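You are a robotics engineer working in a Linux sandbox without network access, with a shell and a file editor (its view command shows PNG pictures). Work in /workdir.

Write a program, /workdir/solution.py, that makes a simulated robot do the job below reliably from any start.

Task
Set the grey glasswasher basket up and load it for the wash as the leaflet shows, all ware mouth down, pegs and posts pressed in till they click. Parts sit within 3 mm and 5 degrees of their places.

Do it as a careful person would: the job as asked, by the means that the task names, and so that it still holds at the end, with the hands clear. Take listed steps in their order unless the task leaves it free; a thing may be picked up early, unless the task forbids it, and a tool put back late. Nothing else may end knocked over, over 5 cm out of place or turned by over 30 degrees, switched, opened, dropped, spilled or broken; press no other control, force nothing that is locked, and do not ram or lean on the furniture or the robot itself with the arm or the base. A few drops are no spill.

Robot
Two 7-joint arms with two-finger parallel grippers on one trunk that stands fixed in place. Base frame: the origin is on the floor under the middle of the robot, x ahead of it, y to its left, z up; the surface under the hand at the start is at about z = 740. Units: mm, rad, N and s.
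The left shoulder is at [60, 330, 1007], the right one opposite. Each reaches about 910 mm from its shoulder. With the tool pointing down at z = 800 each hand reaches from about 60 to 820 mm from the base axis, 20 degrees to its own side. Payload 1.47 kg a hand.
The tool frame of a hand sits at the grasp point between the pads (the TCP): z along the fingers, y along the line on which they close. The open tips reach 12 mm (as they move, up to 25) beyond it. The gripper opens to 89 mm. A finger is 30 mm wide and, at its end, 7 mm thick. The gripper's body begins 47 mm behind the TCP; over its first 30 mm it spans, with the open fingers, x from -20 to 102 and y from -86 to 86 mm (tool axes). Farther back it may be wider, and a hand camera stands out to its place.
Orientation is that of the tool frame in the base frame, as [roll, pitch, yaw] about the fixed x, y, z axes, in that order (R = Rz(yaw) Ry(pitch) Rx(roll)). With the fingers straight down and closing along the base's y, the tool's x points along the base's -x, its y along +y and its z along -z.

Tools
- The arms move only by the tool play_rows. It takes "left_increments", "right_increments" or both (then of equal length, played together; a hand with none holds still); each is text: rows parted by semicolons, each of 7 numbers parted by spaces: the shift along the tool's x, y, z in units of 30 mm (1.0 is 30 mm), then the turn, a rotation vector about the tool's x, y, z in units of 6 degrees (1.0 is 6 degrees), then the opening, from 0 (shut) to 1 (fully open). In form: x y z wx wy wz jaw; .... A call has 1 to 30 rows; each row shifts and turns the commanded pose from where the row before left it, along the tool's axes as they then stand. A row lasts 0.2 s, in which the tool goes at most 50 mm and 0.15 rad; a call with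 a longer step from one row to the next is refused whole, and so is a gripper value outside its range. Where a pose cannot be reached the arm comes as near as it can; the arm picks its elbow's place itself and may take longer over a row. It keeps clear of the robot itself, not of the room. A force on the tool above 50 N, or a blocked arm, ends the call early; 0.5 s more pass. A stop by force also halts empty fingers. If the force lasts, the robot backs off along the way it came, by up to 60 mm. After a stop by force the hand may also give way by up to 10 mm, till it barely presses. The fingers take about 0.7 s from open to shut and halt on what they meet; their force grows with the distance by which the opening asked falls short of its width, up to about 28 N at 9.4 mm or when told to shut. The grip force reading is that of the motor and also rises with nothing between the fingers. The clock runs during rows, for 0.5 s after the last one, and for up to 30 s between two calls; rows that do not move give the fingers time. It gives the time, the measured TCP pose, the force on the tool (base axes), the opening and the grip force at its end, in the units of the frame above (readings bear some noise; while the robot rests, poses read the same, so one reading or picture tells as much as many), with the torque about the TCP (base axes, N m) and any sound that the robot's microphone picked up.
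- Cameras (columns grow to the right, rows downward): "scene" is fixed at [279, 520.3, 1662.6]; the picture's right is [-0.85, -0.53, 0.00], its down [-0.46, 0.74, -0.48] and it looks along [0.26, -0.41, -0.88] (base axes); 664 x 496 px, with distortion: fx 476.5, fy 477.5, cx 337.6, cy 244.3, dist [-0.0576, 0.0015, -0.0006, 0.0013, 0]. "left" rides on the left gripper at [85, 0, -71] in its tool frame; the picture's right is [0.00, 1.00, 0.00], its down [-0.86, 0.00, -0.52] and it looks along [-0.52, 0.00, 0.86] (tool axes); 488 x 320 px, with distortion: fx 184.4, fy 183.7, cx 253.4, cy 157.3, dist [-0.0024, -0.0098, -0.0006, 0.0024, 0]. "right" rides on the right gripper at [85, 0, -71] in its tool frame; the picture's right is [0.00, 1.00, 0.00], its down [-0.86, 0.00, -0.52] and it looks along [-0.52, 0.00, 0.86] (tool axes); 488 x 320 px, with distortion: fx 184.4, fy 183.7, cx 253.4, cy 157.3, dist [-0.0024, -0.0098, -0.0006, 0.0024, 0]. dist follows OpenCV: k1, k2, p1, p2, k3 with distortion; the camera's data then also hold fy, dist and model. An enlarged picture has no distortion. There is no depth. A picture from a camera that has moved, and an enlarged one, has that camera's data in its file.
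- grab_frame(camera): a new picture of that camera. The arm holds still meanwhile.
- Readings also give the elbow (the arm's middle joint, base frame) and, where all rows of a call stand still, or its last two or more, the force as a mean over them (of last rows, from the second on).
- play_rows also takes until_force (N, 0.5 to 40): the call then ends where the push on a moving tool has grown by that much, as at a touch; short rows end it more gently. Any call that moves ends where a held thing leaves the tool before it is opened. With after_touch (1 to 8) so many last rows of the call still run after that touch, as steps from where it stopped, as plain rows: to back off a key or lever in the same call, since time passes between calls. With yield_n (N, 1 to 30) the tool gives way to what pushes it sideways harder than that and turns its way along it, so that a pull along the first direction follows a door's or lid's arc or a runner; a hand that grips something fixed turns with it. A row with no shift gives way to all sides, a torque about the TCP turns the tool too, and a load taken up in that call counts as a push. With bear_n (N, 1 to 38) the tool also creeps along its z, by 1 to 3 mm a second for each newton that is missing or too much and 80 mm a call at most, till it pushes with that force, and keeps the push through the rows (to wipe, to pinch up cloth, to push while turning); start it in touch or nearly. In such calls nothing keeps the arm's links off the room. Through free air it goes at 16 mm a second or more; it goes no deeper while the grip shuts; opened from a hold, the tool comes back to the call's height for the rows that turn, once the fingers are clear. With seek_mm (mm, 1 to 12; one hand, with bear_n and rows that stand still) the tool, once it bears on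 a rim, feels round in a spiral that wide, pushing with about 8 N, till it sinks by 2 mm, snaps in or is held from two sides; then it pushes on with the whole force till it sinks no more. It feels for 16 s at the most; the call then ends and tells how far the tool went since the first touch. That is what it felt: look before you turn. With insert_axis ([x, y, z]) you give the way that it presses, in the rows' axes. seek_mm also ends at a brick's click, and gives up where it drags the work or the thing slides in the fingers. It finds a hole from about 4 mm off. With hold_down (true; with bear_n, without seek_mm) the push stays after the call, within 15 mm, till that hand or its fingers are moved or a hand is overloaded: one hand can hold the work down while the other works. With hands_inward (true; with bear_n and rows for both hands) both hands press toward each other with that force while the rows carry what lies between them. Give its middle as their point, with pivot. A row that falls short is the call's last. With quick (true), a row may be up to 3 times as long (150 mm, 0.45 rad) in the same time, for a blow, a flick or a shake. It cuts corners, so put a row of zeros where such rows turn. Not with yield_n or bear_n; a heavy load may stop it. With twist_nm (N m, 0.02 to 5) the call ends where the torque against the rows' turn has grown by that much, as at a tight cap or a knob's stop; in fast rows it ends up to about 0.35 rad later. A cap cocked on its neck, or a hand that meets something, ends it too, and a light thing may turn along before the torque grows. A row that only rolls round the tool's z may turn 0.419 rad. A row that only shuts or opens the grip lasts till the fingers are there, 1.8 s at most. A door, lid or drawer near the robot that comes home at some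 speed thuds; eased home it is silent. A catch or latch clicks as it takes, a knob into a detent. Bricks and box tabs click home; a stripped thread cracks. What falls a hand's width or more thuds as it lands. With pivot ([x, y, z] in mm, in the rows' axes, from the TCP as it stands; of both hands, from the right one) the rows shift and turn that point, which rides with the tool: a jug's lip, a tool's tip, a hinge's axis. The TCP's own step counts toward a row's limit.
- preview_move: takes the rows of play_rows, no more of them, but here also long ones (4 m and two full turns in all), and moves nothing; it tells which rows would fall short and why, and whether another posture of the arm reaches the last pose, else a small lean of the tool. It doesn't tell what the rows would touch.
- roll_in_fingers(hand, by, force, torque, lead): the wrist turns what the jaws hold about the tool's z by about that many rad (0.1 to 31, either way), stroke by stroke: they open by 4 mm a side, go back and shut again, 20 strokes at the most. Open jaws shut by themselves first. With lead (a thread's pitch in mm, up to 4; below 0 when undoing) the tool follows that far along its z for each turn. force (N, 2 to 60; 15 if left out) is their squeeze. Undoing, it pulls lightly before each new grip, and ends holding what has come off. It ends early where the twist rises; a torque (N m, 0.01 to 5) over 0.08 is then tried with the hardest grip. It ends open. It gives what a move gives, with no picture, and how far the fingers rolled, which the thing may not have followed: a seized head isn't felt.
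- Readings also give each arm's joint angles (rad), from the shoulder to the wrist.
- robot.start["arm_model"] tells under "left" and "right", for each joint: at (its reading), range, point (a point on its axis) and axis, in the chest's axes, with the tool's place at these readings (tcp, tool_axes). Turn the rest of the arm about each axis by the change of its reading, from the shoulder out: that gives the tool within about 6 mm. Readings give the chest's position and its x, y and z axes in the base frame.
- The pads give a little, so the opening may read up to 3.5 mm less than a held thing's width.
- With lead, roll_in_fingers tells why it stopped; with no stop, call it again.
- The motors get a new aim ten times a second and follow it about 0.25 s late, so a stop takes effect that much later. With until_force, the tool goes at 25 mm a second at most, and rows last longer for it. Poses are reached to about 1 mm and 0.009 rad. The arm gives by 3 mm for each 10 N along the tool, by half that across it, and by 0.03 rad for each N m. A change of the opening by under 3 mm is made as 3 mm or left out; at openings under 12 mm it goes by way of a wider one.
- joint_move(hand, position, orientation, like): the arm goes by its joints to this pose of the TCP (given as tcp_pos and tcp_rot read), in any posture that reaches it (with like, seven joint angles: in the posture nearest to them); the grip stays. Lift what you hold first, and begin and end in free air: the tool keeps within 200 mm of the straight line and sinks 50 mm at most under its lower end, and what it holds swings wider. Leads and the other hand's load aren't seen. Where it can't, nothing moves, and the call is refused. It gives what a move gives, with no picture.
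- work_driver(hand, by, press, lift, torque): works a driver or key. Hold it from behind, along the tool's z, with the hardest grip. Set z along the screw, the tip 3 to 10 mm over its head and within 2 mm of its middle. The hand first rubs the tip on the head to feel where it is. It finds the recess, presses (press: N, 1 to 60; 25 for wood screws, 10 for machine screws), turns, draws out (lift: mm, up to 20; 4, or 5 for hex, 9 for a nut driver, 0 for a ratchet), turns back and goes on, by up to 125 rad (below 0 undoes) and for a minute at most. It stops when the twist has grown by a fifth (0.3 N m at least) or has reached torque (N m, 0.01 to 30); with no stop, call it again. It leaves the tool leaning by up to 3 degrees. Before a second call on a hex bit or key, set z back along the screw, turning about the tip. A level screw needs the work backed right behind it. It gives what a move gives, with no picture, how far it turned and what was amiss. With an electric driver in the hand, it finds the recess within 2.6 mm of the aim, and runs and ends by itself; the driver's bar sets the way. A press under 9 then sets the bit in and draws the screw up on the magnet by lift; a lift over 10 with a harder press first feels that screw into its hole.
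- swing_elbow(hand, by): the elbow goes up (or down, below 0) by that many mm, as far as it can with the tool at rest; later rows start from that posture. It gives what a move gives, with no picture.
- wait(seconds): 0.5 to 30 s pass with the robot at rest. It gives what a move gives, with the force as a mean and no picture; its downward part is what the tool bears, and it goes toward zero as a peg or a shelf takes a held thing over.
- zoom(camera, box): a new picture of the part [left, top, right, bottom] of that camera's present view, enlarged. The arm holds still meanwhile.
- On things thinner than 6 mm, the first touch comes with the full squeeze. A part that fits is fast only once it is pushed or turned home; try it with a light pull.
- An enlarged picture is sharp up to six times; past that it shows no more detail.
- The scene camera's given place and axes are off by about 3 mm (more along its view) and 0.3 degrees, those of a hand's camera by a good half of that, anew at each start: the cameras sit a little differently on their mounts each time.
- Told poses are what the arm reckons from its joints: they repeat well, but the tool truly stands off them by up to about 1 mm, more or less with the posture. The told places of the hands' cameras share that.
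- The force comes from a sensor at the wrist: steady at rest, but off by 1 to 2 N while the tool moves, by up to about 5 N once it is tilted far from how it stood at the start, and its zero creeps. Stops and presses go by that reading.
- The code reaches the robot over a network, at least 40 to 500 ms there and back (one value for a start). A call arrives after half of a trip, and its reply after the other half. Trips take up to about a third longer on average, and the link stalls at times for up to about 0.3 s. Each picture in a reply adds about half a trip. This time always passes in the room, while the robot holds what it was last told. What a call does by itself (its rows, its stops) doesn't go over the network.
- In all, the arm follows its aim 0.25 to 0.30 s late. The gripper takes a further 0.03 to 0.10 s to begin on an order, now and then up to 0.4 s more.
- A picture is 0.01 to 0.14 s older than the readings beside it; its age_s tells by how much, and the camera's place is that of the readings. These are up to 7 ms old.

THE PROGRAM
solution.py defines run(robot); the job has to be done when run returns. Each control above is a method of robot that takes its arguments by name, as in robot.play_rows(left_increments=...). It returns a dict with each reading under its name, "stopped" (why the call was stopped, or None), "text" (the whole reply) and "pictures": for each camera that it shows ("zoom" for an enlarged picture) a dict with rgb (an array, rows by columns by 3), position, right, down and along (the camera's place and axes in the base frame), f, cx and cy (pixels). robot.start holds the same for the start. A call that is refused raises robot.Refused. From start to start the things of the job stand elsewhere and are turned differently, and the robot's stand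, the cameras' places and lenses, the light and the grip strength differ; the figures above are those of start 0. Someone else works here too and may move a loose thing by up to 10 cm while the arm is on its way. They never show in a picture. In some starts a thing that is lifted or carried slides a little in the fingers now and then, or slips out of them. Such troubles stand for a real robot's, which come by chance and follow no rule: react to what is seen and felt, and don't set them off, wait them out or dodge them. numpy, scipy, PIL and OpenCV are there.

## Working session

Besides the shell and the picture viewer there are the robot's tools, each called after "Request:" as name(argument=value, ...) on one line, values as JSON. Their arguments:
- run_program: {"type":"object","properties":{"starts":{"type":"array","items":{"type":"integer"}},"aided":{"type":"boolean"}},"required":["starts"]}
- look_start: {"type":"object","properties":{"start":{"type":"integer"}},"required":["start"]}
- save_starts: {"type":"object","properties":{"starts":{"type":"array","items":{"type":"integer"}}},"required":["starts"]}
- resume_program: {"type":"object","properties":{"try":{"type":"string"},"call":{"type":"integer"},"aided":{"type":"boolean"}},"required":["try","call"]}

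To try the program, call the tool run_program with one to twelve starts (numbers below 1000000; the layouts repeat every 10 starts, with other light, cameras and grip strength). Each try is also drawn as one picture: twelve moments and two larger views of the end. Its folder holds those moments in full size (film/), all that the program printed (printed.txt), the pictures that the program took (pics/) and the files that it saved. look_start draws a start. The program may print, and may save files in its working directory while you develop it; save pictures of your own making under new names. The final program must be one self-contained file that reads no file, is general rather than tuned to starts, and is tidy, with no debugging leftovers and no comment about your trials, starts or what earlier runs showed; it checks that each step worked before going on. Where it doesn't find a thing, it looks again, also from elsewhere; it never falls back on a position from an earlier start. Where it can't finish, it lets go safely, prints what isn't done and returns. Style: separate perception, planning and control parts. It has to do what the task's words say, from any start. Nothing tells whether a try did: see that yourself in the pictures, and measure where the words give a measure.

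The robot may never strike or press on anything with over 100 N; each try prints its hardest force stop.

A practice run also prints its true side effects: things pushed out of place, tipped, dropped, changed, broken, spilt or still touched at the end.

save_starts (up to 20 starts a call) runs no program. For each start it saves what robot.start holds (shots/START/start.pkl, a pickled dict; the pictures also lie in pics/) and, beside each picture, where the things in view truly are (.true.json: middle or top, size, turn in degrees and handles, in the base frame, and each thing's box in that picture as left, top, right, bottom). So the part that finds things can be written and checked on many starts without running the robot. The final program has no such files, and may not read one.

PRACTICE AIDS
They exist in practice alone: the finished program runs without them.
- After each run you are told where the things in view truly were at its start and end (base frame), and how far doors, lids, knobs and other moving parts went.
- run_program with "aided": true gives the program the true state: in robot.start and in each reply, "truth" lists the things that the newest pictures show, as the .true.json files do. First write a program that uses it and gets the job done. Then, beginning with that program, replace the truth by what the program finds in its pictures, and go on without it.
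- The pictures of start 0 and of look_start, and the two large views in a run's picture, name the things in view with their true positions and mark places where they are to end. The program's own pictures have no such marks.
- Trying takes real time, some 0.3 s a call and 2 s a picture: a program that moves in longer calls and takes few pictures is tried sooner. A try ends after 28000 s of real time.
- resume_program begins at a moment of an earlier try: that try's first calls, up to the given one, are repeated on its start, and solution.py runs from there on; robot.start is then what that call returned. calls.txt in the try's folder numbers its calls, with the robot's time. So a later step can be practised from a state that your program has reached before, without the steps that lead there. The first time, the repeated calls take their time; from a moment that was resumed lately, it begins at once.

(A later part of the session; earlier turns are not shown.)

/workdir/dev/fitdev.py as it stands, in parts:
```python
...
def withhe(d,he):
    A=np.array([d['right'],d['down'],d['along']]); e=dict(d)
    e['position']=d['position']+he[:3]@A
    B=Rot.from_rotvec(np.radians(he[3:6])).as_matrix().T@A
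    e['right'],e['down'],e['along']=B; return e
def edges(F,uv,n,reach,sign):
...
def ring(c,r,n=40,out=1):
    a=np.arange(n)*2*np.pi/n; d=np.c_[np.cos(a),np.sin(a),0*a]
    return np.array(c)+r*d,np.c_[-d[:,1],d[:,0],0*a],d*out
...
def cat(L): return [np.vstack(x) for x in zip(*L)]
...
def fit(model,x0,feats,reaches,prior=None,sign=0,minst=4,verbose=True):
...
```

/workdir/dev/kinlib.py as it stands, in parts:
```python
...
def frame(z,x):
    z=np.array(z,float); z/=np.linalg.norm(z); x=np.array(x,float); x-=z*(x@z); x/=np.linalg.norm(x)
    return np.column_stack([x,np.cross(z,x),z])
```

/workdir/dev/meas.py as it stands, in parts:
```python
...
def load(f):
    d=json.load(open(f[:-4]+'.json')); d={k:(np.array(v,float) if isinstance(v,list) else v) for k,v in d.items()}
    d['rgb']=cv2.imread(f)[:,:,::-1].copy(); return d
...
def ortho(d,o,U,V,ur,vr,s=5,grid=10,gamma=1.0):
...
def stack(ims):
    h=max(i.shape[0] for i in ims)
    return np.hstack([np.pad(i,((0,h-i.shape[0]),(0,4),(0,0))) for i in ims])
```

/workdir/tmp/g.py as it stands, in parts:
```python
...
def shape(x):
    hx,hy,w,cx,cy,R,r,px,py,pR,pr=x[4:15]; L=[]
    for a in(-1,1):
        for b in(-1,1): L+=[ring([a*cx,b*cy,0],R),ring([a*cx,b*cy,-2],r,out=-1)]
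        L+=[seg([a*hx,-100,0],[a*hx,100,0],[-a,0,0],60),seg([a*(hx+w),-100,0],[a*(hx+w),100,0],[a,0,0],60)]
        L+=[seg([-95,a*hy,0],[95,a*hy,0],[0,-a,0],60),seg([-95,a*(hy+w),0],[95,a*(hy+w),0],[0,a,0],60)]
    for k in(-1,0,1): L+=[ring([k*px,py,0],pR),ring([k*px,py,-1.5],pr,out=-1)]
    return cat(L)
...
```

View /workdir/tmp/a.png

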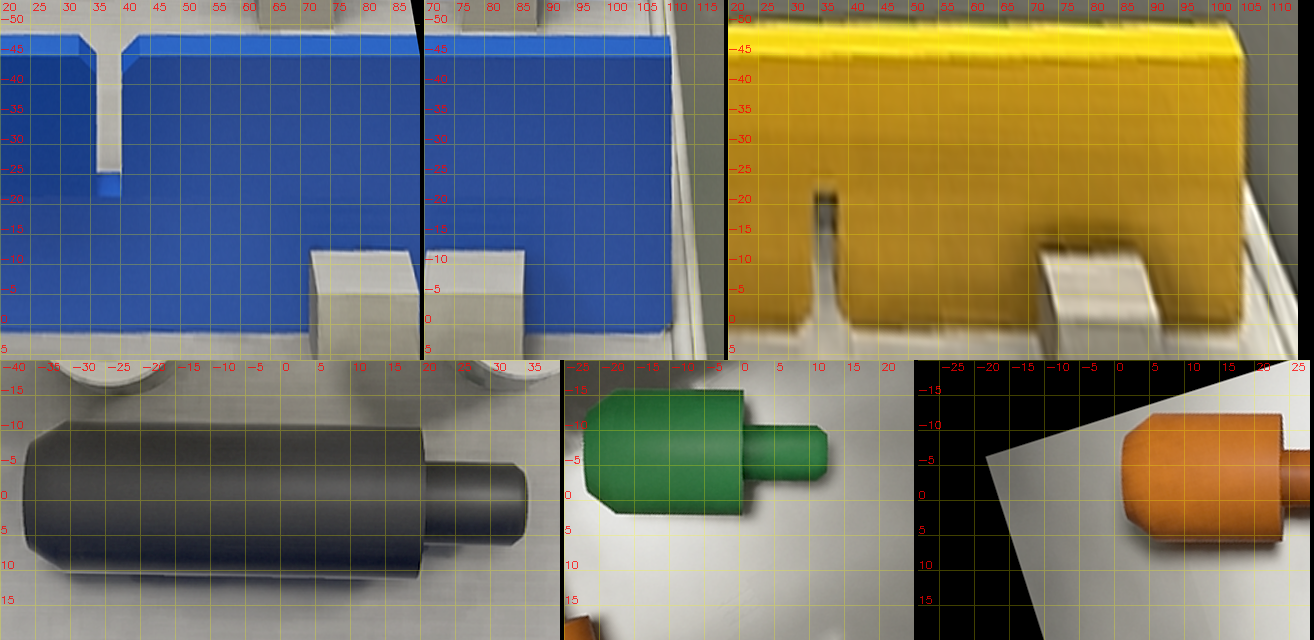

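View /workdir/tmp/b.png

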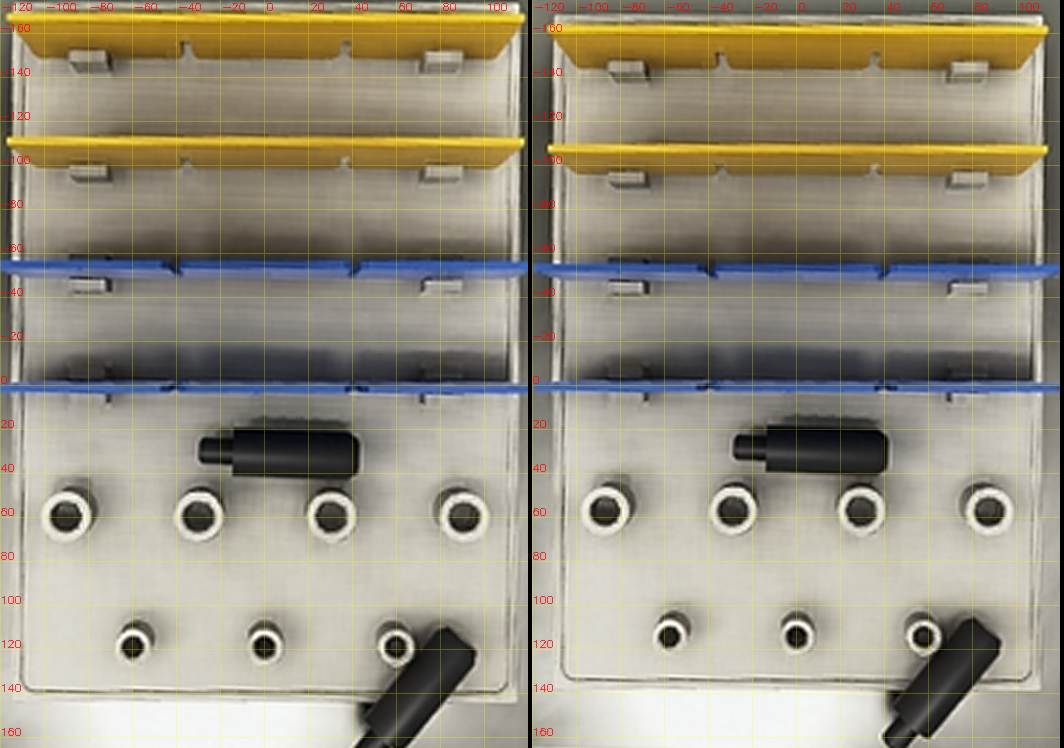

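```bash
mkdir -p /workdir/src; cd /workdir; cat > src/10_geometry.py <<'E'
"""Set the glasswasher basket up and load it as its leaflet shows.

The file has five parts: geometry, the things of the job, perception, planning
and control, followed by the job itself. Units are mm, N and rad; a pose is a
4 x 4 matrix in the robot's base frame unless its name says otherwise.
"""
import itertools
from dataclasses import dataclass, field
from functools import cached_property

import cv2
import numpy as np
from scipy import ndimage
from scipy.spatial.transform import Rotation

# =============================================================================
# Geometry
# =============================================================================

X, Y, Z = np.eye(3)
DEG = np.pi / 180


def unit(vector):
    vector = np.asarray(vector, float)
    return vector / np.maximum(np.linalg.norm(vector, axis=-1, keepdims=True), 1e-12)


def turn(rotvec):
    """Rotation matrix of a rotation vector."""
    return cv2.Rodrigues(np.asarray(rotvec, float))[0]


def rotvec_of(matrix):
    return Rotation.from_matrix(matrix).as_rotvec()


def angle_between(a, b):
    return float(np.arccos(np.clip(unit(a) @ unit(b), -1, 1)))


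def make_pose(origin=(0, 0, 0), axes=np.eye(3)):
    pose = np.eye(4)
    pose[:3, :3], pose[:3, 3] = axes, origin
    return pose


def axes_along(z_axis, x_hint=X):
    """Right-handed axes with the given z, and x as near to the hint as may be."""
    z = unit(z_axis)
    x = x_hint - z * (z @ x_hint)
    if np.linalg.norm(x) < 1e-3:
        x = np.cross(z, np.roll(x_hint, 1))
    x = unit(x)
    return np.column_stack([x, np.cross(z, x), z])


def pointing_down(yaw, tilt=0.0):
    """Tool axes with the camera towards `yaw`; a positive tilt lifts the camera."""
    return turn(Z * yaw) @ turn(X * np.pi) @ turn(Y * tilt)


def shifted(pose, offset):
    return make_pose(pose[:3, 3] + offset, pose[:3, :3])


def inverse(pose):
    return make_pose(-pose[:3, :3].T @ pose[:3, 3], pose[:3, :3].T)


def carry(pose, points):
    return np.asarray(points, float) @ pose[:3, :3].T + pose[:3, 3]


def yaw_of(pose):
    return float(np.arctan2(pose[1, 0], pose[0, 0]))


def pose_gap(a, b):
    """Distance and angle between two poses."""
    return (float(np.linalg.norm(a[:3, 3] - b[:3, 3])),
            float(np.linalg.norm(rotvec_of(a[:3, :3].T @ b[:3, :3]))))


def circle(radius, count, z=0.0):
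    angles = np.arange(count) * 2 * np.pi / count
    return np.column_stack([radius * np.cos(angles), radius * np.sin(angles), np.full(count, z)])


def lattice(*axes):
    """All combinations of the given coordinates, one to a row."""
    return np.stack(np.meshgrid(*axes, indexing="ij"), -1).reshape(-1, len(axes)).astype(float)


@dataclass
class Solid:
    """A box, or a cylinder about its own z, given by its middle and half sizes."""
    pose: np.ndarray
    half: np.ndarray
    round: bool = False

    @staticmethod
    def box(xs, ys, zs):
        limits = np.array([xs, ys, zs], float)
        return Solid(make_pose(limits.mean(1)), np.ptp(limits, axis=1) / 2)

    @staticmethod
    def rod(x, y, zs, radius):
        half = np.array([radius, radius, abs(zs[1] - zs[0]) / 2])
        return Solid(make_pose((x, y, np.mean(zs))), half, True)

    def at(self, pose):
        return Solid(pose @ self.pose, self.half, self.round)

    def local(self, points):
        return (points - self.pose[:3, 3]) @ self.pose[:3, :3]

    def corners(self):
        return carry(self.pose, lattice(*[(-h, h) for h in self.half]))

    def skin(self, spacing):
        """Points spread over the faces of the bounding box."""
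        points = lattice(*[np.linspace(-h, h, int(np.ceil(2 * h / spacing)) + 1) for h in self.half])
        return carry(self.pose, points[(np.abs(points) > self.half - 1e-6).any(1)])

    def distance(self, points):
        """Signed distance of points from the surface."""
        local = self.local(points)
        if self.round:
            over = np.stack([np.hypot(local[..., 0], local[..., 1]), np.abs(local[..., 2])], -1) - self.half[1:]
        else:
            over = np.abs(local) - self.half
        return np.linalg.norm(np.maximum(over, 0), axis=-1) + np.minimum(over.max(-1), 0)

    def hides(self, eye, points, margin=0.0):
        """Whether the lines from the eye to the points pass through the solid."""
        start = self.local(eye)
        way = self.local(points) - start
        way = np.where(np.abs(way) < 1e-9, 1e-9, way)
        half = self.half + margin
        a, b = (-half - start) / way, (half - start) / way
        enter, leave = np.maximum(np.minimum(a, b).max(-1), 0), np.minimum(np.maximum(a, b).min(-1), 0.995)
        if self.round:
            square = (way[..., :2] ** 2).sum(-1)
            nearest = -(way[..., :2] @ start[:2]) / square
            spread = nearest ** 2 - (start[:2] @ start[:2] - half[0] ** 2) / square
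            root = np.sqrt(np.maximum(spread, 0))
            enter, leave = np.maximum(enter, nearest - root), np.minimum(leave, nearest + root)
        return enter < leave


def clearance(points, solids):
    """Distance of each point from the nearest of the solids."""
    result = np.full(points.shape[:-1], 1e3)
    for solid in solids:
        result = np.minimum(result, solid.distance(points))
    return result


E
cat > src/20_things.py <<'E'
# =============================================================================
# The things of the job and the gripper
# =============================================================================

@dataclass(eq=False)
class Kind:
    """The shape of a thing in its own frame, whose z points up once it is in place."""
    name: str
    colour: str
    solids: list
    pieces: list = field(default_factory=list)  # convex corner sets that make the silhouette
    marks: tuple = None                         # points on flat edges, and their outward directions
    profile: np.ndarray = None                  # z and radius of a round body, from the foot up
    stem: tuple = None                          # length and radius of the spigot under it

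    @property
    def radius(self):
        return self.profile[:, 1].max()

    @property
    def height(self):
        return self.profile[-1, 0]

    def radius_at(self, z):
        return np.interp(z, *self.profile.T)


@dataclass(eq=False)
class Thing:
    kind: Kind
    pose: np.ndarray
    score: float = 0.0

    @property
    def axis(self):
        return self.pose[:3, 2]

    @property
    def middle(self):
        return carry(self.pose, self.kind.solids[0].pose[:3, 3])

    @property
    def solids(self):
        return [solid.at(self.pose) for solid in self.kind.solids]


def revolved(profile):
    return np.vstack([circle(radius, 40, z) for z, radius in profile])


def spigot_part(name, colour, profile, length, radius):
    """A peg or post; its origin is the middle of the shoulder."""
    stem = [(-length, radius - 1.5), (1.5 - length, radius), (0, radius)]
    solids = [Solid.rod(0, 0, (0, profile[-1][0]), profile[0][1]), Solid.rod(0, 0, (-length, 0), radius)]
    return Kind(name, colour, solids, [revolved(profile), revolved(stem)],
                profile=np.array(profile, float), stem=(length, radius))


def ware(name, colour, height, foot_radius):
    """A tumbler, mouth down; its origin is the middle of the mouth."""
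    profile = [(0, 29), (height - 2, foot_radius + 0.2), (height, foot_radius - 1)]
    levels = np.linspace(0, height, 4)
    solids = [Solid.rod(0, 0, levels[[k, k + 1]], np.interp(levels[k], *np.transpose(profile))) for k in (1, 0, 2)]
    return Kind(name, colour, solids, [revolved(profile)], profile=np.array(profile, float))


def divider(name, colour, length):
    """A divider along its x; its origin is the middle of the upper edge."""
    plate = Solid.box((-length / 2, length / 2), (-1.5, 1.5), (-DIVIDER_HEIGHT, 0))
    return Kind(name, colour, [plate], [plate.corners()])


def ring_marks(x, y, z, radius, outward=1):
    directions = circle(1, 32)
    return directions * radius + (x, y, z), directions * outward


def line_marks(start, end, outward):
    count = int(np.linalg.norm(np.subtract(end, start)) / 4)
    return np.linspace(start, end, count), np.tile(np.array(outward, float), (count, 1))


def joined(marks):
    return tuple(np.vstack(column) for column in zip(*marks))


DIVIDER_HEIGHT = 46.0
BASKET_HEIGHT = 50.0
BASKET_DEPTH = 42.0
POST_SOCKETS = [(115.0, 121.0), (115.0, -121.0), (-115.0, 121.0), (-115.0, -121.0)]
PEG_SOCKETS = [(70.0, 123.6), (0.0, 123.6), (-70.0, 123.6)]


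def basket_kind():
    """The basket; its origin is the middle of the rim, the peg sockets lie towards +y."""
    depth = (-BASKET_HEIGHT, 0)
    solids = [Solid.box((-110, 110), (-116, 116), (-BASKET_HEIGHT, -BASKET_DEPTH))]
    marks = []
    for side in (-1, 1):
        solids += [Solid.box((side * 105, side * 110), (-116, 116), depth),
                   Solid.box((-110, 110), (side * 111, side * 116), depth)]
        for offset, outward in ((0, -side), (5.1, side)):
            x, y = side * (105 + offset), side * (111 + offset)
            marks += [line_marks((x, -102, 0), (x, 102, 0), outward * X),
                      line_marks((-96, y, 0), (96, y, 0), outward * Y)]
    for sockets, outer, bore, chamfer in ((POST_SOCKETS, 11.9, 6.2, 2.0), (PEG_SOCKETS, 8.3, 4.2, 1.5)):
        for x, y in sockets:
            solids.append(Solid.rod(x, y, depth, outer))
            marks += [ring_marks(x, y, 0, outer), ring_marks(x, y, -chamfer, bore, -1)]
    return Kind("basket", "light", solids, marks=joined(marks))


HOLDER_HEIGHT = 8.0
HOLDER_POST_CUPS = [(-57.0, y) for y in (-86.0, -28.7, 28.7, 86.0)]
HOLDER_PEG_CUPS = [(-116.0, y) for y in (-57.0, 0.0, 57.0)]


def holder_kind():
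    """The board the parts come on; its origin lies on the plate under the nearest divider."""
    solids = [Solid.box((-138, 168), (-112, 112), (-HOLDER_HEIGHT, 0))]
    solids += [Solid.box((x - 6, x + 6), (y - 8, y + 8), (0, 13)) for x in (0, 50, 100, 150) for y in (-79, 79)]
    marks = []
    for cups, outer, bore, top in ((HOLDER_POST_CUPS, 10.3, 6.3, 14.0), (HOLDER_PEG_CUPS, 7.3, 4.3, 12.0)):
        for x, y in cups:
            solids.append(Solid.rod(x, y, (0, top), outer))
            marks += [ring_marks(x, y, top, outer), ring_marks(x, y, top - 1, bore, -1)]
    return Kind("holder", "light", solids, marks=joined(marks))


BASKET = basket_kind()
HOLDER = holder_kind()
LONG_DIVIDER = divider("long divider", "blue", 221)
CROSS_DIVIDER = divider("cross divider", "yellow", 209)
PEGS = [spigot_part(f"{colour} peg", colour, [(0, 9), (17.5, 9), (22, 5.5)], 12, 3.85)
        for colour in ("red", "green", "orange")]
POST = spigot_part("post", "dark", [(0, 11), (51, 11), (56, 7.7)], 14, 5.85)
WARE = [ware("red beaker", "red", 76, 23), ware("green glass", "green", 80, 23), ware("amber glass", "orange", 74, 23)]

PAD_HALF_WIDTH = 16.0
FULL_OPENING = 88.9
CAMERA_PLACE = np.array([85.0, 0.0, -71.0])
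CAMERA_AXIS = np.array([-0.518, 0.0, 0.855])


def tip_reach(opening):
    """How far the fingertips stand beyond the TCP; they swing on links 55 mm long."""
    return np.sqrt(55.0 ** 2 - (opening / 2 - 9) ** 2) - 29.9


def finger_solids(opening):
    """Pad, rib and knuckle of both fingers, in the tool frame."""
    tip, face = tip_reach(opening), opening / 2
    sizes = ((PAD_HALF_WIDTH, 6.5, 42, 0), (8.5, 13, 42, 6), (14.5, 17, 54, 40))
    return [Solid.box((-half, half), (side * face, side * (face + thick)), (tip - back, tip - front))
            for half, thick, back, front in sizes for side in (-1, 1)]


def body_solids(opening):
    """Finger links, housing, camera and wrist, in the tool frame."""
    tip, face = tip_reach(opening), opening / 2
    links = [Solid.box((-14.5, 14.5), (side * (face + 8), side * (face + reach)), (tip - back, tip - front))
             for reach, back, front in ((30, 66, 48), (42, 100, 58)) for side in (-1, 1)]
    return links + [Solid.box((-32, 32), (-54, 54), (-150, -47)), Solid.box((-58, -30), (-22, 22), (-122, -82)),
                    Solid.box((30, 88), (-8, 8), (-130, -102)), Solid.box((-45, 45), (-45, 45), (-290, -150))]


CAMERA_SOLID = Solid.box((72, 109), (-16, 16), (-102, -65))


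E
cat > tmp/g3.py <<'E'
import sys; sys.path.insert(0,'dev')
from fitdev import *
np.set_printoptions(precision=2,suppress=True,linewidth=150)
P='runs/008_start4/pics/%03d_zoom.png'
he=np.load('tmp/bx.npy')[15:21]
D=[withhe(load(P%n),he) for n in (68,70,72,82,58,60,63,65)]
F=[gaussian_filter(d['rgb'].mean(2),.7) for d in D]
def model(x):
    px,py,pz,R,r,qx,qy,qz,Q,q=x[3:13];L=[]
    for k in(-1,-1/3,1/3,1): L+=[ring([px,k*py,pz],R),ring([px,k*py,pz-1],r,out=-1)]
    for k in(-1,0,1): L+=[ring([qx,k*qy,qz],Q),ring([qx,k*qy,qz-1],q,out=-1)]
    Pn,T,O=cat(L); Rz=Rot.from_euler('z',x[2],degrees=True).as_matrix(); out=[]
    for i,d in enumerate(D):
        e=dict(d); e['position']=e['position']+x[13+3*i:16+3*i]
        out.append((e,Pn@Rz.T+[x[0],x[1],748],T@Rz.T,O@Rz.T))
    return out
x0=np.r_[579,-272,2,-57,86,14,10.3,6.3,-116,57,12,7.3,4.3,np.zeros(24)]
x=fit(model,x0,F,[2.5,2,1.5,1,.7],prior=lambda x:np.r_[(x[0]-579)*5,x[13:]*.3],sign=1); print(x[:13]); print(x[13:].reshape(-1,3).T)
Z=np.array([0,0,1.])
ims=[]
for n,c in ((95,[476,202,744]),(97,[481,282,744]),(100,[486,362,744])):
    d=load(P%n); v=np.array(c)-d['position']; v[2]=0; v/=np.linalg.norm(v)
    ims.append(ortho(d,c,np.cross(v,Z),-Z,(-36,36),(-100,25),5,5))
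cv2.imwrite('tmp/a.png',stack(ims))
E
python3 tmp/g3.py
```

```text
2.5 2185 0.154
2 2328 0.128
1.5 2324 0.125
1 2328 0.119
0.7 2323 0.115
[ 579.   -272.49    1.91  -57.27   87.21   15.66   10.78    6.82 -115.48   58.14   12.41    7.93    4.79]
[[-0.19 -0.41 -0.14 -0.17  0.27  0.8   0.21  0.08]
 [-0.19  0.13  0.3   0.22 -0.05 -0.12  0.04 -0.64]
 [ 0.15  0.13 -0.26 -0.27 -0.3   0.94 -0.08  0.61]]
```

View /workdir/tmp/a.png

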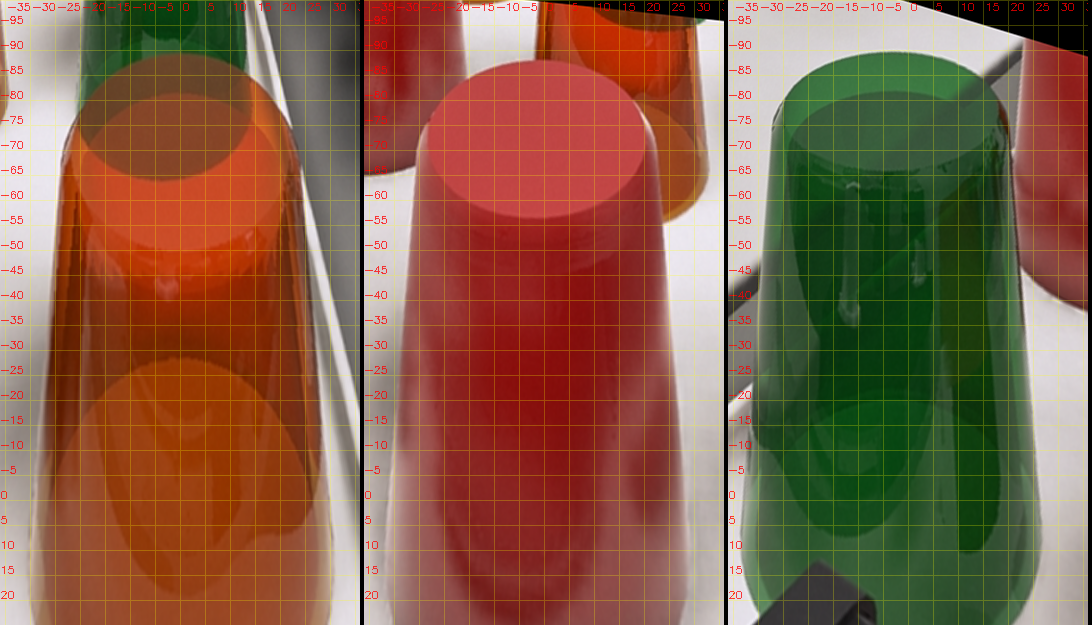

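```bash
cd /workdir; python3 - <<'E'
import re
s=open('src/20_things.py').read()
s=s.replace('def ware(name, colour, height, foot_radius):','def ware(name, colour, height):')
s=s.replace('profile = [(0, 29), (height - 2, foot_radius + 0.2), (height, foot_radius - 1)]','profile = [(0, 29), (height - 5, 23.4), (height, 21.6)]')
s=s.replace('76, 23)','76)').replace('80, 23)','80)').replace('74, 23)','74)')
s=s.replace('[(-57.0, y) for y in (-86.0, -28.7, 28.7, 86.0)]','[(-57.3, y) for y in (-87.0, -29.0, 29.0, 87.0)]')
s=s.replace('[(-116.0, y) for y in (-57.0, 0.0, 57.0)]','[(-115.5, y) for y in (-58.0, 0.0, 58.0)]')
s=s.replace('10.3, 6.3, 14.0','10.8, 6.8, 15.5').replace('7.3, 4.3, 12.0','7.9, 4.8, 12.5')
open('src/20_things.py','w').write(s)
E
cat > src/30_perception.py <<'E'
# =============================================================================
# Perception
# =============================================================================

HUES = {"red": (357, 13), "orange": (24, 13), "yellow": (45, 11), "green": (135, 45), "blue": (222, 25)}


def white_balance(pictures):
    """Channel gains that make the mostly grey room grey."""
    pixels = np.vstack([picture["rgb"][::3, ::3].reshape(-1, 3) for picture in pictures]).astype(float)
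    pixels = pixels[(pixels.min(1) > 35) & (pixels.max(1) < 225)]
    if not len(pixels):
        return np.ones(3)
    return 1 / np.median(pixels / pixels.mean(1, keepdims=True), axis=0)


class View:
    """A picture, the camera that took it, and the parts of the robot that were in its way."""

    def __init__(self, picture, gains=np.ones(3), mount_error=np.zeros(3), blockers=()):
        self.rgb = (picture["rgb"] * gains).astype(np.float32)
        self.axes = unit([picture[key] for key in ("right", "down", "along")])
        self.eye = np.asarray(picture["position"], float) + mount_error @ self.axes
        self.focal = np.array([picture["f"], picture.get("fy", picture["f"])])
        self.centre = np.array([picture["cx"], picture["cy"]])
        self.lens = picture.get("dist")
        self.size = np.array(self.rgb.shape[1::-1])
        self.blockers = list(blockers)
        self._images = {}

    def depth(self, points):
        return (points - self.eye) @ self.axes[2]

    def pixel_size(self, points):
        """Millimetres to a pixel at these points."""
        return np.maximum(self.depth(points), 1.0) / self.focal[0]

    def project(self, points):
        local = (points - self.eye) @ self.axes.T
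        flat = np.clip(local[..., :2] / np.maximum(local[..., 2:], 1.0), -2, 2)
        if self.lens is not None:
            k1, k2, p1, p2, k3 = self.lens
            x, y = flat[..., 0], flat[..., 1]
            r2 = np.minimum(x * x + y * y, 3.0)
            gain = 1 + r2 * (k1 + r2 * (k2 + r2 * k3))
            flat = np.stack([x * gain + 2 * p1 * x * y + p2 * (r2 + 2 * x * x),
                             y * gain + p1 * (r2 + 2 * y * y) + 2 * p2 * x * y], -1)
        return flat * self.focal + self.centre

    def sees(self, points, blockers=(), margin=0.0):
        """Which points lie in the picture and are not hidden by the robot or the given solids."""
        pixels = self.project(points)
        seen = (self.depth(points) > 20) & ((pixels > 2) & (pixels < self.size - 3)).all(-1)
        for solid in self.blockers + list(blockers):
            seen &= ~solid.hides(self.eye, points, margin)
        return seen

    @staticmethod
    def sample(image, pixels):
        return ndimage.map_coordinates(image, [pixels[..., 1], pixels[..., 0]], order=1, mode="nearest")

    def _cached(self, key, make):
        if key not in self._images:
            self._images[key] = make()
        return self._images[key]

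    @cached_property
    def smooth(self):
        return cv2.GaussianBlur(self.rgb, (0, 0), 0.8)

    @cached_property
    def light(self):
        return np.log(self.smooth.mean(2) + 12)

    def likeness(self, colour):
        """An image that is high on things of this colour."""
        def make():
            if colour in ("light", "dark"):
                return self.light if colour == "light" else -self.light
            hue = cv2.cvtColor(self.smooth, cv2.COLOR_RGB2HSV)[..., 0]
            middle, width = HUES[colour]
            off = np.abs((hue - middle + 180) % 360 - 180) / width
            return self.saturation * np.clip((1.25 - off) * 2, 0, 1)
        return self._cached(("likeness", colour), make)

    @cached_property
    def saturation(self):
        top = self.smooth.max(2)
        return (top - self.smooth.min(2)) / (top + 10)

    def mask(self, colour, pixel_size):
        """The pixels of this colour; dark means darker than what lies round a post."""
        def make():
            if colour != "dark":
                return self.likeness(colour) > 0.3
            span = int(np.clip(50 / pixel_size, 5, 400)) | 1
            grey = np.minimum(self.light, np.percentile(self.light, 70))
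            around = cv2.morphologyEx(grey, cv2.MORPH_CLOSE, np.ones((span, span), np.uint8))
            return (around - self.light > 0.3) & (self.saturation < 0.45)
        return self._cached(("mask", colour), make)

    def inset(self, colour, points):
        """How many millimetres inside the coloured area each point appears; negative outside."""
        sizes = self.pixel_size(points)

        def make():
            mask = self.mask(colour, float(np.median(sizes))).astype(np.uint8)
            mask = cv2.morphologyEx(mask, cv2.MORPH_CLOSE, np.ones((3, 3), np.uint8))
            return (cv2.distanceTransform(mask, cv2.DIST_L2, 5) - cv2.distanceTransform(1 - mask, cv2.DIST_L2, 5)
                    - (mask - np.float32(0.5)))
        return self.sample(self._cached(("inset", colour), make), self.project(points)) * sizes

    def from_above(self, image, xs, ys, z):
        """The image laid flat on a level plane, and where the plane is in sight."""
        points = lattice(xs, ys, [z]).reshape(len(xs), len(ys), 3)
        return self.sample(image, self.project(points)), self.sees(points)


# --- Fitting a shape to the edges in pictures --------------------------------

def outline(view, thing):
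    """Points on the thing's visible edges, with their outward normals in the picture."""
    if thing.kind.marks is not None:
        points = carry(thing.pose, thing.kind.marks[0])
        outward = thing.kind.marks[1] @ thing.pose[:3, :3].T
        pixels = view.project(points)
        along = view.project(points + 0.1 * np.cross(thing.axis, outward)) - pixels
        normals = unit(along[:, ::-1] * (1, -1))
        return points, normals * np.sign(((view.project(points + 0.1 * outward) - pixels) * normals).sum(1))[:, None]
    hulls = []
    for piece in thing.kind.pieces:
        corners = carry(thing.pose, piece)
        pixels = view.project(corners)
        order = cv2.convexHull(pixels.astype(np.float32), returnPoints=False)[:, 0]
        hulls.append((corners[order], pixels[order]))
    all_points, all_normals = [], []
    for corners, pixels in hulls:
        ways = np.roll(corners, -1, 0) - corners
        sides = np.roll(pixels, -1, 0) - pixels
        lengths = np.linalg.norm(sides, axis=1) * view.pixel_size(corners)
        spacing = np.clip(lengths.sum() / 150, 1.0, 2.0)
        ends = np.cumsum(lengths)
        places = np.arange(spacing / 2, ends[-1], spacing)
        side = np.searchsorted(ends, places)
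        points = corners[side] + ways[side] * (1 - (ends[side] - places) / lengths[side])[:, None]
        normals = unit(sides[side, ::-1] * (1, -1))
        normals *= np.sign(((pixels[side] - pixels.mean(0)) * normals).sum(1))[:, None]
        probes = view.project(points) + normals * (0.7 / view.pixel_size(points))[:, None]
        keep = np.ones(len(points), bool)
        for _, other in hulls:
            if other is not pixels:
                keep &= ~inside_hull(other, probes)
        all_points.append(points[keep])
        all_normals.append(normals[keep])
    return np.vstack(all_points), np.vstack(all_normals)


def inside_hull(hull, pixels):
    sides = np.roll(hull, -1, 0) - hull
    ways = pixels[:, None] - hull
    turns = sides[:, 0] * ways[..., 1] - sides[:, 1] * ways[..., 0]
    return (turns >= 0).all(1) | (turns <= 0).all(1)


def find_edges(view, thing, reach, blockers):
    """Look across the outline for the true edges.

    Returns the outline points in sight, their normals, how far outside of each
    the edge lies (mm), and how clear it is (0 to 1).
    """
    points, normals = outline(view, thing)
    seen = view.sees(points, blockers, 0.3)
    points, normals = points[seen], normals[seen]
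    if not len(points):
        return points, normals, np.zeros(0), np.zeros(0)
    sizes = view.pixel_size(points)
    span = max(reach / np.median(sizes), 2.0)
    stride = max(0.5, span / 24)
    lag = max(1, round(1.0 / stride))
    steps = np.arange(-np.ceil(span / stride) - lag, np.ceil(span / stride) + lag + 1) * stride
    pixels = view.project(points)[:, None] + normals[:, None] * steps[:, None]

    def drop(image):
        profile = view.sample(image, pixels)
        return profile[:, :-2 * lag] - profile[:, 2 * lag:]

    colour = thing.kind.colour
    slope = drop(view.likeness(colour))
    if colour in HUES:
        slope = slope + 0.4 * np.abs(drop(view.light)) * (slope > 0.01)
    else:
        slope = np.maximum(slope, -0.4 * slope)
    steps = steps[lag:-lag]
    best = (slope * (1 - 0.4 * (steps / steps[-1]) ** 2)).argmax(1)
    peak = slope[np.arange(len(best)), best]
    weights = np.maximum(slope - 0.6 * peak[:, None], 0) * (np.abs(steps - steps[best, None]) <= max(1.6, stride))
    offsets = (weights * steps).sum(1) / np.maximum(weights.sum(1), 1e-9) * sizes
    clear = np.clip((peak - 0.02) / 0.06, 0, 1) * (best > 0) * (best < len(steps) - 1)
    return points, normals, offsets, clear


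LOOSE = (20, 20, 20, 0.5, 0.5, 0.5)
LEVEL = (20, 20, 20, 1e-4, 1e-4, 0.5)
RESTING = (20, 20, 0.1, 1e-4, 1e-4, 0.5)


def fit(thing, views, freedom=LOOSE, frame=np.eye(3), reaches=(4, 3, 2, 1.2, 0.8), blockers=()):
    """Move a thing till its outline lies on the edges in all views.

    `freedom` tells how far it may be off in shift and turn along the axes of
    `frame`. The score of the result is the share of its outline found.
    """
    pivot, pose = thing.middle, thing.pose
    stiffness, gone = np.diag(1 / np.square(freedom)), np.zeros(6)
    for reach in reaches:
        rows, targets, weights, scales = [], [], [], []
        for view in views:
            points, normals, offsets, clear = find_edges(view, Thing(thing.kind, pose), reach, blockers)
            if not len(points):
                continue
            pixels, sizes = view.project(points), view.pixel_size(points)
            slopes = np.column_stack([((view.project(points + 0.1 * axis) - pixels) * normals).sum(1)
                                      for axis in np.eye(3)]) * (10 * sizes[:, None])
            rows.append(np.hstack([slopes @ frame, np.cross(points - pivot, slopes) @ frame]))
            targets.append(offsets)
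            weights.append(clear * min(1.0, 120 / len(points)) / (0.6 + 4 * sizes ** 2))
            scales.append(np.maximum(reach / 3, 0.7 * sizes))
        if not rows:
            return Thing(thing.kind, pose, 0.0)
        rows, targets, weights, scales = map(np.concatenate, (rows, targets, weights, scales))
        step = np.zeros(6)
        for widen in (3, 1.5, 1, 1):
            robust = weights / (1 + ((rows @ step - targets) / (widen * scales)) ** 2) ** 2
            step = np.linalg.solve(rows.T * robust @ rows + stiffness, rows.T * robust @ targets - stiffness @ gone)
        spin = turn(frame @ step[3:])
        pose = make_pose(pivot + frame @ step[:3] + spin @ (pose[:3, 3] - pivot), spin @ pose[:3, :3])
        pivot, gone = pivot + frame @ step[:3], gone + step
    result = Thing(thing.kind, pose)
    result.score = support(result, views, blockers)
    return result


def support(thing, views, blockers=()):
    """The share of the outline in sight that has a clear edge close by."""
    found, total = 0.0, 0
    for view in views:
        points, _, offsets, clear = find_edges(view, thing, 2.5, blockers)
        found += (clear * (np.abs(offsets) < 0.8 + 0.6 * view.pixel_size(points))).sum()
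        total += len(points)
    return found / max(total, 25)


# --- Finding things without a guess ------------------------------------------

def match_marks(kind, views, xs, ys, heights, yaws, step=2.0):
    """Search level planes for the light rims of the basket or the holder."""
    points, outward = kind.marks
    half = int(np.abs(points[:, :2]).max() * 1.5 / step) + 2
    xs, ys = (np.arange(low - half * step, high + half * step, step) for low, high in (xs, ys))
    best = (-np.inf, None)
    for z in heights:
        total, count = np.zeros((len(xs), len(ys)), np.float32), 1e-3
        for view in views:
            flat, seen = view.from_above(view.light, xs, ys, z + points[:, 2].max())
            ridges = cv2.morphologyEx(flat, cv2.MORPH_TOPHAT, np.ones((5, 5), np.uint8))
            total, count = total + np.minimum(ridges, 0.4) * seen, count + seen
        ridges = (total / count).astype(np.float32)
        for yaw in yaws:
            template = np.zeros((2 * half + 1, 2 * half + 1), np.float32)
            for inset, weight in ((2.3, 1), (-2.5, -1)):
                cells = np.rint((points - inset * outward) @ turn(Z * yaw).T / step).astype(int) + half
                np.add.at(template, (cells[:, 0], cells[:, 1]), weight / len(points))
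            response = cv2.matchTemplate(ridges, template, cv2.TM_CCORR)
            i, j = np.unravel_index(response.argmax(), response.shape)
            if response[i, j] > best[0]:
                best = (response[i, j], make_pose((xs[i + half], ys[j + half], z), turn(Z * yaw)))
    return Thing(kind, best[1])


def find_dividers(kind, views, xs, ys, top):
    """Dividers that stand with their upper edge at the given height, best first."""
    xs, ys = np.arange(*xs, 1.5), np.arange(*ys, 1.5)
    votes = np.ones((len(xs), len(ys)))
    counts = np.zeros_like(votes)
    for view in views:
        flat, seen = view.from_above(view.likeness(kind.colour), xs, ys, top - 1)
        votes = np.where(seen, np.minimum(votes, flat), votes)
        counts += seen
    mask = cv2.dilate(((votes > 0.2) & (counts > 0)).astype(np.uint8), np.ones((5, 5), np.uint8))
    labels, count = ndimage.label(mask)
    length = 2 * kind.solids[0].half[0]
    found = []
    for label in range(1, count + 1):
        cells = np.argwhere(labels == label)
        points = np.column_stack([xs[cells[:, 0]], ys[cells[:, 1]]])
        middle, size, angle = cv2.minAreaRect(points.astype(np.float32))
        if not (0.7 * length < max(size) < 1.3 * length and min(size) < 45):
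            continue
        axes = turn(Z * (angle + (90 if size[1] > size[0] else 0)) * DEG)
        guesses = [Thing(kind, make_pose(np.array([*middle, top]) + axes[:, 1] * aside, axes))
                   for aside in np.arange(-min(size) / 2, min(size) / 2 + 1, 4)]
        found.append(max((fit(guess, views, (20, 20, 1, 0.01, 0.005, 0.5), axes, (6, 4, 2, 1.2))
                          for guess in guesses), key=lambda thing: thing.score))
    return sorted((thing for thing in found if thing.score > 0.45), key=lambda thing: -thing.score)


def spine(kind):
    """Heights and radii of a row of balls that fill a round thing."""
    length, stem_radius = kind.stem or (0, 0)
    heights = np.linspace(0, kind.height, 9)[1:-1]
    radii = np.minimum(kind.radius_at(heights), np.minimum(heights, kind.height - heights))
    if length:
        heights = np.r_[-length * 0.8, -length * 0.45, heights]
        radii = np.r_[length * 0.2, stem_radius, radii]
    return heights, radii


def spread_directions(tilts, spacing):
    """Unit vectors at the given angles from the vertical."""
    return np.vstack([circle(np.sin(tilt), max(1, int(2 * np.pi * np.sin(tilt) / spacing)), np.cos(tilt))
                      for tilt in np.multiply(tilts, DEG)])


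LYING_OR_STANDING = spread_directions([0, 70, 90, 110, 180], 10 * DEG)
ANY_DIRECTION = spread_directions(range(0, 181, 15), 15 * DEG)


def misfit(kind, views, points, radii, blockers=()):
    """How far balls at these points stick out of the kind's colour, and how many views see them."""
    total, count = np.zeros(points.shape[:-1]), np.zeros(points.shape[:-1])
    for view in views:
        seen = view.sees(points, blockers)
        out = np.clip(radii - view.inset(kind.colour, points), 0, 1.2 * kind.radius) / kind.radius
        total, count = total + seen * out ** 2, count + seen
    return np.where(count > 0, total / np.maximum(count, 1), 0.15), count


def coloured_share(thing, views, blockers=()):
    """How much of the thing's length shows its colour."""
    heights, _ = spine(thing.kind)
    points = thing.pose[:3, 3] + heights[:, None] * thing.axis
    inside = np.concatenate([(view.inset(thing.kind.colour, points) > 0)[view.sees(points, blockers)]
                             for view in views])
    return inside.mean() if len(inside) else 0.0


def find_round(kind, views, xs, ys, heights, directions, freedom=LOOSE, limit=6, blockers=()):
    """Pegs, posts or ware whose middles lie in the given ranges, best first."""
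    step = kind.radius / 4
    xs, ys = np.arange(*xs, step), np.arange(*ys, step)
    seeds = lattice(xs, ys, heights)
    along, radii = spine(kind)
    ball = radii.max()
    cost, count = misfit(kind, views, seeds, ball)
    keep = (cost < 0.16) & (count >= 1)
    seeds, cost, count = seeds[keep], cost[keep], count[keep]
    widths = np.array([np.where(view.sees(seeds), view.inset(kind.colour, seeds), np.inf) for view in views])
    keep = widths.min(0) < 2.2 * kind.radius
    seeds = seeds[keep][np.argsort((cost + 0.04 / count)[keep])]
    slides = np.arange(ball, kind.height - ball + 1, kind.radius / 3)
    found = []
    for _ in range(3 * limit):
        if not len(seeds) or len(found) >= limit:
            break
        nearby = seeds[np.linalg.norm(seeds[:, :2] - seeds[0, :2], axis=1) < 1.5 * step][:5]
        origins = (nearby[:, None, None] - slides[:, None, None] * directions).reshape(-1, 3)
        axes = np.tile(directions, (len(nearby) * len(slides), 1))
        balls = origins[:, None] + along[:, None] * axes[:, None]
        costs = misfit(kind, views, balls, radii, blockers)[0].mean(1)
        costs += 0.2 * np.maximum(min(heights) - ball - 3 - (balls[..., 2] - radii).min(1), 0) / kind.radius
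        trials = []
        while len(trials) < 3 and costs.min() < 0.15:
            k = costs.argmin()
            guess = Thing(kind, make_pose(origins[k], axes_along(axes[k])))
            trials.append(fit(guess, views, freedom, reaches=np.array([4, 3, 2, 1.2, 0.8]) * (kind.radius / 10) ** 0.6,
                              blockers=blockers))
            trials[-1].score *= coloured_share(trials[-1], views, blockers)
            costs[(axes @ axes[k] > 0.85) & (np.linalg.norm(origins - origins[k], axis=1) < kind.radius)] = np.inf
        best = max(trials, key=lambda thing: thing.score, default=None)
        spent = np.linalg.norm(seeds[:, :2] - seeds[0, :2], axis=1) < 0.8 * kind.radius
        if best is not None and best.score > 0.4:
            spent |= clearance(seeds, best.solids) < 0.3 * kind.radius
            found.append(best)
        seeds = seeds[~spent]
    return without_overlaps(found)


def without_overlaps(things):
    """The best-scoring things that do not stand in each other."""
    kept = []
    for thing in sorted(things, key=lambda thing: -thing.score):
        core = thing.pose[:3, 3] + spine(thing.kind)[0][:, None] * thing.axis
        if all(clearance(core, other.solids).min() > 0.3 * thing.kind.radius for other in kept):
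            kept.append(thing)
    return kept


E
cat > dev/off.py <<'E'
import sys,glob,json,time,pickle
src=''.join(open(f).read() for f in sorted(glob.glob('/workdir/src/*.py')))
open('/workdir/tmp/sol_all.py','w').write(src)
sys.path.insert(0,'/workdir/tmp')
from sol_all import *
import sol_all
np.set_printoptions(precision=2,suppress=True,linewidth=160)
def loadpic(f):
    d=json.load(open(f[:-4]+'.json')); d={k:(np.array(v,float) if isinstance(v,list) else v) for k,v in d.items()}
    d['rgb']=cv2.imread(f)[:,:,::-1].copy(); return d
def toolpose(pic):
    r,d,a=[np.array(pic[k]) for k in('right','down','along')]
    R=np.column_stack([-0.855*d-0.518*a,r,-0.518*d+0.855*a])
    return make_pose(pic['position']-R@np.array([85.5,0,-71.7]),R)
def mkview(f,gains=np.ones(3),err=np.zeros(3),w=88.9):
    p=loadpic(f); T=toolpose(p)
    return View(p,gains,err,[s.at(T) for s in finger_solids(w)+body_solids(w)])
def overlay(view,things,s=1,gamma=1.0):
    im=(255*(np.clip(view.rgb[:,:,::-1],0,255)/255)**gamma).astype(np.uint8); im=cv2.resize(im,None,fx=s,fy=s,interpolation=cv2.INTER_CUBIC)
    for t in things:
        P,_=outline(view,t); P=P[view.sees(P)]
        for u,v in view.project(P):
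            x,y=int(round((u+.5)*s-.5)),int(round((v+.5)*s-.5)); im[y:y+1,x:x+1]=(255,0,255) if t.kind.colour in('green','light') else (0,255,0)
    return im
def tile(ims,n,f='/workdir/tmp/a.png'):
    h=max(i.shape[0] for i in ims); w=max(i.shape[1] for i in ims)
    T=[np.pad(i,((0,h-i.shape[0]),(0,w-i.shape[1]),(0,0))) for i in ims]
    while len(T)%n: T.append(T[0]*0)
    cv2.imwrite(f,np.vstack([np.hstack(T[k:k+n]) for k in range(0,len(T),n)]))
def desc(t): return '%s %s ax %s yaw %.1f s=%.2f'%(t.kind.name,t.pose[:3,3].round(1),t.axis.round(2),np.degrees(yaw_of(t.pose)),t.score)
E
cat > tmp/t1.py <<'E'
import sys; sys.path.insert(0,'dev')
from off import *
for i in range(10):
    fr=sorted(glob.glob(f'runs/006_start{i}/pics/*_right.png'))[1:]; fl=sorted(glob.glob(f'runs/006_start{i}/pics/*_left.png'))[1:]
    gr=white_balance([loadpic(f) for f in fr]); gl=white_balance([loadpic(f) for f in fl])
    V=[mkview(f,gr) for f in fr]+[mkview(f,gl) for f in fl]
    t0=time.time()
    b=match_marks(BASKET,[V[1],V[5]],(450,750),(-200,250),np.arange(760,821,10),np.arange(-12,13,2)*DEG)
    b=fit(b,V,LEVEL,reaches=(5,4,3,2,1.5))
    print(i,gr,gl,desc(b),round(time.time()-t0,1))
    for k in (LONG_DIVIDER,CROSS_DIVIDER):
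        print('   ',[ (t.pose[:3,3].round(0).tolist(),round(np.degrees(yaw_of(t.pose))%180,1),round(t.score,2)) for t in find_dividers(k,V[:4],(450,850),(-550,0),b.pose[2,3]+4)],round(time.time()-t0,1))
E
python3 tmp/t1.py
```

```text
0 [0.99 0.99 1.03] [0.96 0.98 1.06] basket [557.7 100.4 788.7] ax [-0. -0.  1.] yaw 0.2 s=0.59 3.5
    [([571.0, -173.0, 794.0], np.float64(91.0), np.float32(0.89)), ([621.0, -173.0, 794.0], np.float64(90.9), np.float32(0.89))] 4.4
    [([722.0, -172.0, 794.0], np.float64(90.9), np.float32(0.93)), ([672.0, -172.0, 793.0], np.float64(90.5), np.float32(0.85))] 5.3
1 [0.92 0.99 1.1 ] [0.95 0.98 1.07] basket [557.6   1.7 789.3] ax [0. 0. 1.] yaw -0.2 s=0.75 3.3
    [([585.0, -283.0, 793.0], np.float64(89.8), np.float32(0.94)), ([535.0, -282.0, 794.0], np.float64(89.9), np.float32(0.9))] 4.4
    [([635.0, -283.0, 793.0], np.float64(89.7), np.float32(0.9))] 5.3
2 [0.98 0.97 1.05] [0.93 0.98 1.11] basket [553.3 -46.5 792.7] ax [ 0. -0.  1.] yaw 0.0 s=0.66 3.4
    [([535.0, -329.0, 797.0], np.float64(90.0), np.float32(0.95)), ([584.0, -329.0, 797.0], np.float64(90.0), np.float32(0.93))] 4.2
    [([685.0, -329.0, 796.0], np.float64(90.1), np.float32(0.93)), ([634.0, -329.0, 797.0], np.float64(90.2), np.float32(0.77))] 5.0
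3 [0.99 1.01 1.01] [0.99 0.99 1.03] basket [605.9   1.8 792.5] ax [-0. -0.  1.] yaw -0.1 s=0.75 3.3
    [([586.0, -282.0, 797.0], np.float64(90.0), np.float32(0.9)), ([636.0, -282.0, 797.0], np.float64(90.0), np.float32(0.79))] 4.1
    [([687.0, -282.0, 796.0], np.float64(90.1), np.float32(0.89)), ([737.0, -283.0, 798.0], np.float64(90.2), np.float32(0.88))] 5.0
4 [0.96 0.98 1.07] [0.97 1.01 1.03] basket [605.4   1.9 794. ] ax [-0. -0.  1.] yaw 0.1 s=0.73 3.2
    [([630.0, -267.0, 798.0], np.float64(92.0), np.float32(0.92)), ([580.0, -269.0, 797.0], np.float64(91.8), np.float32(0.88))] 4.1
    [([731.0, -264.0, 798.0], np.float64(92.0), np.float32(0.95)), ([680.0, -266.0, 797.0], np.float64(91.9), np.float32(0.79))] 5.0
5 [1.24 0.94 0.88] [1.   0.97 1.03] basket [656.5 151.  789.4] ax [-0. -0.  1.] yaw 0.2 s=0.70 3.5
    [([689.0, -174.0, 793.0], np.float64(85.4), np.float32(0.91)), ([639.0, -170.0, 794.0], np.float64(85.3), np.float32(0.88))] 4.4
    [([739.0, -178.0, 793.0], np.float64(85.3), np.float32(0.92)), ([790.0, -182.0, 794.0], np.float64(85.5), np.float32(0.89))] 5.4
6 [0.92 0.98 1.12] [0.95 0.98 1.07] basket [505.   51.4 789.3] ax [-0. -0.  1.] yaw -0.1 s=0.66 3.5
    [([535.0, -233.0, 795.0], np.float64(89.9), np.float32(0.9)), ([484.0, -233.0, 794.0], np.float64(90.0), np.float32(0.63))] 4.3
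    [([637.0, -233.0, 794.0], np.float64(90.2), np.float32(0.85)), ([586.0, -233.0, 794.0], np.float64(90.5), np.float32(0.74))] 5.3
7 [0.91 0.97 1.15] [0.89 0.97 1.18] basket [606.3   1.  792.7] ax [-0. -0.  1.] yaw -0.1 s=0.70 3.3
    [([585.0, -280.0, 796.0], np.float64(89.9), np.float32(0.92)), ([635.0, -281.0, 796.0], np.float64(89.9), np.float32(0.91))] 4.2
    [([736.0, -282.0, 797.0], np.float64(90.0), np.float32(0.94)), ([685.0, -281.0, 796.0], np.float64(89.8), np.float32(0.8))] 5.0
8 [0.94 0.99 1.09] [0.93 0.99 1.1 ] basket [605.5 153.6 791.7] ax [-0. -0.  1.] yaw 0.2 s=0.68 3.2
    [([586.0, -129.0, 796.0], np.float64(90.2), np.float32(0.93)), ([636.0, -129.0, 796.0], np.float64(90.2), np.float32(0.78))] 4.0
    [([688.0, -128.0, 796.0], np.float64(90.1), np.float32(0.91)), ([738.0, -129.0, 796.0], np.float64(90.2), np.float32(0.89))] 4.8
9 [1.   0.97 1.04] [0.96 0.96 1.09] basket [555.7   2.2 793.6] ax [0. 0. 1.] yaw 0.1 s=0.60 3.2
    [([612.0, -284.0, 799.0], np.float64(97.2), np.float32(0.91)), ([563.0, -289.0, 799.0], np.float64(97.2), np.float32(0.91))] 4.1
    [([713.0, -271.0, 798.0], np.float64(97.4), np.float32(0.92)), ([663.0, -277.0, 797.0], np.float64(97.7), np.float32(0.78))] 5.0
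```

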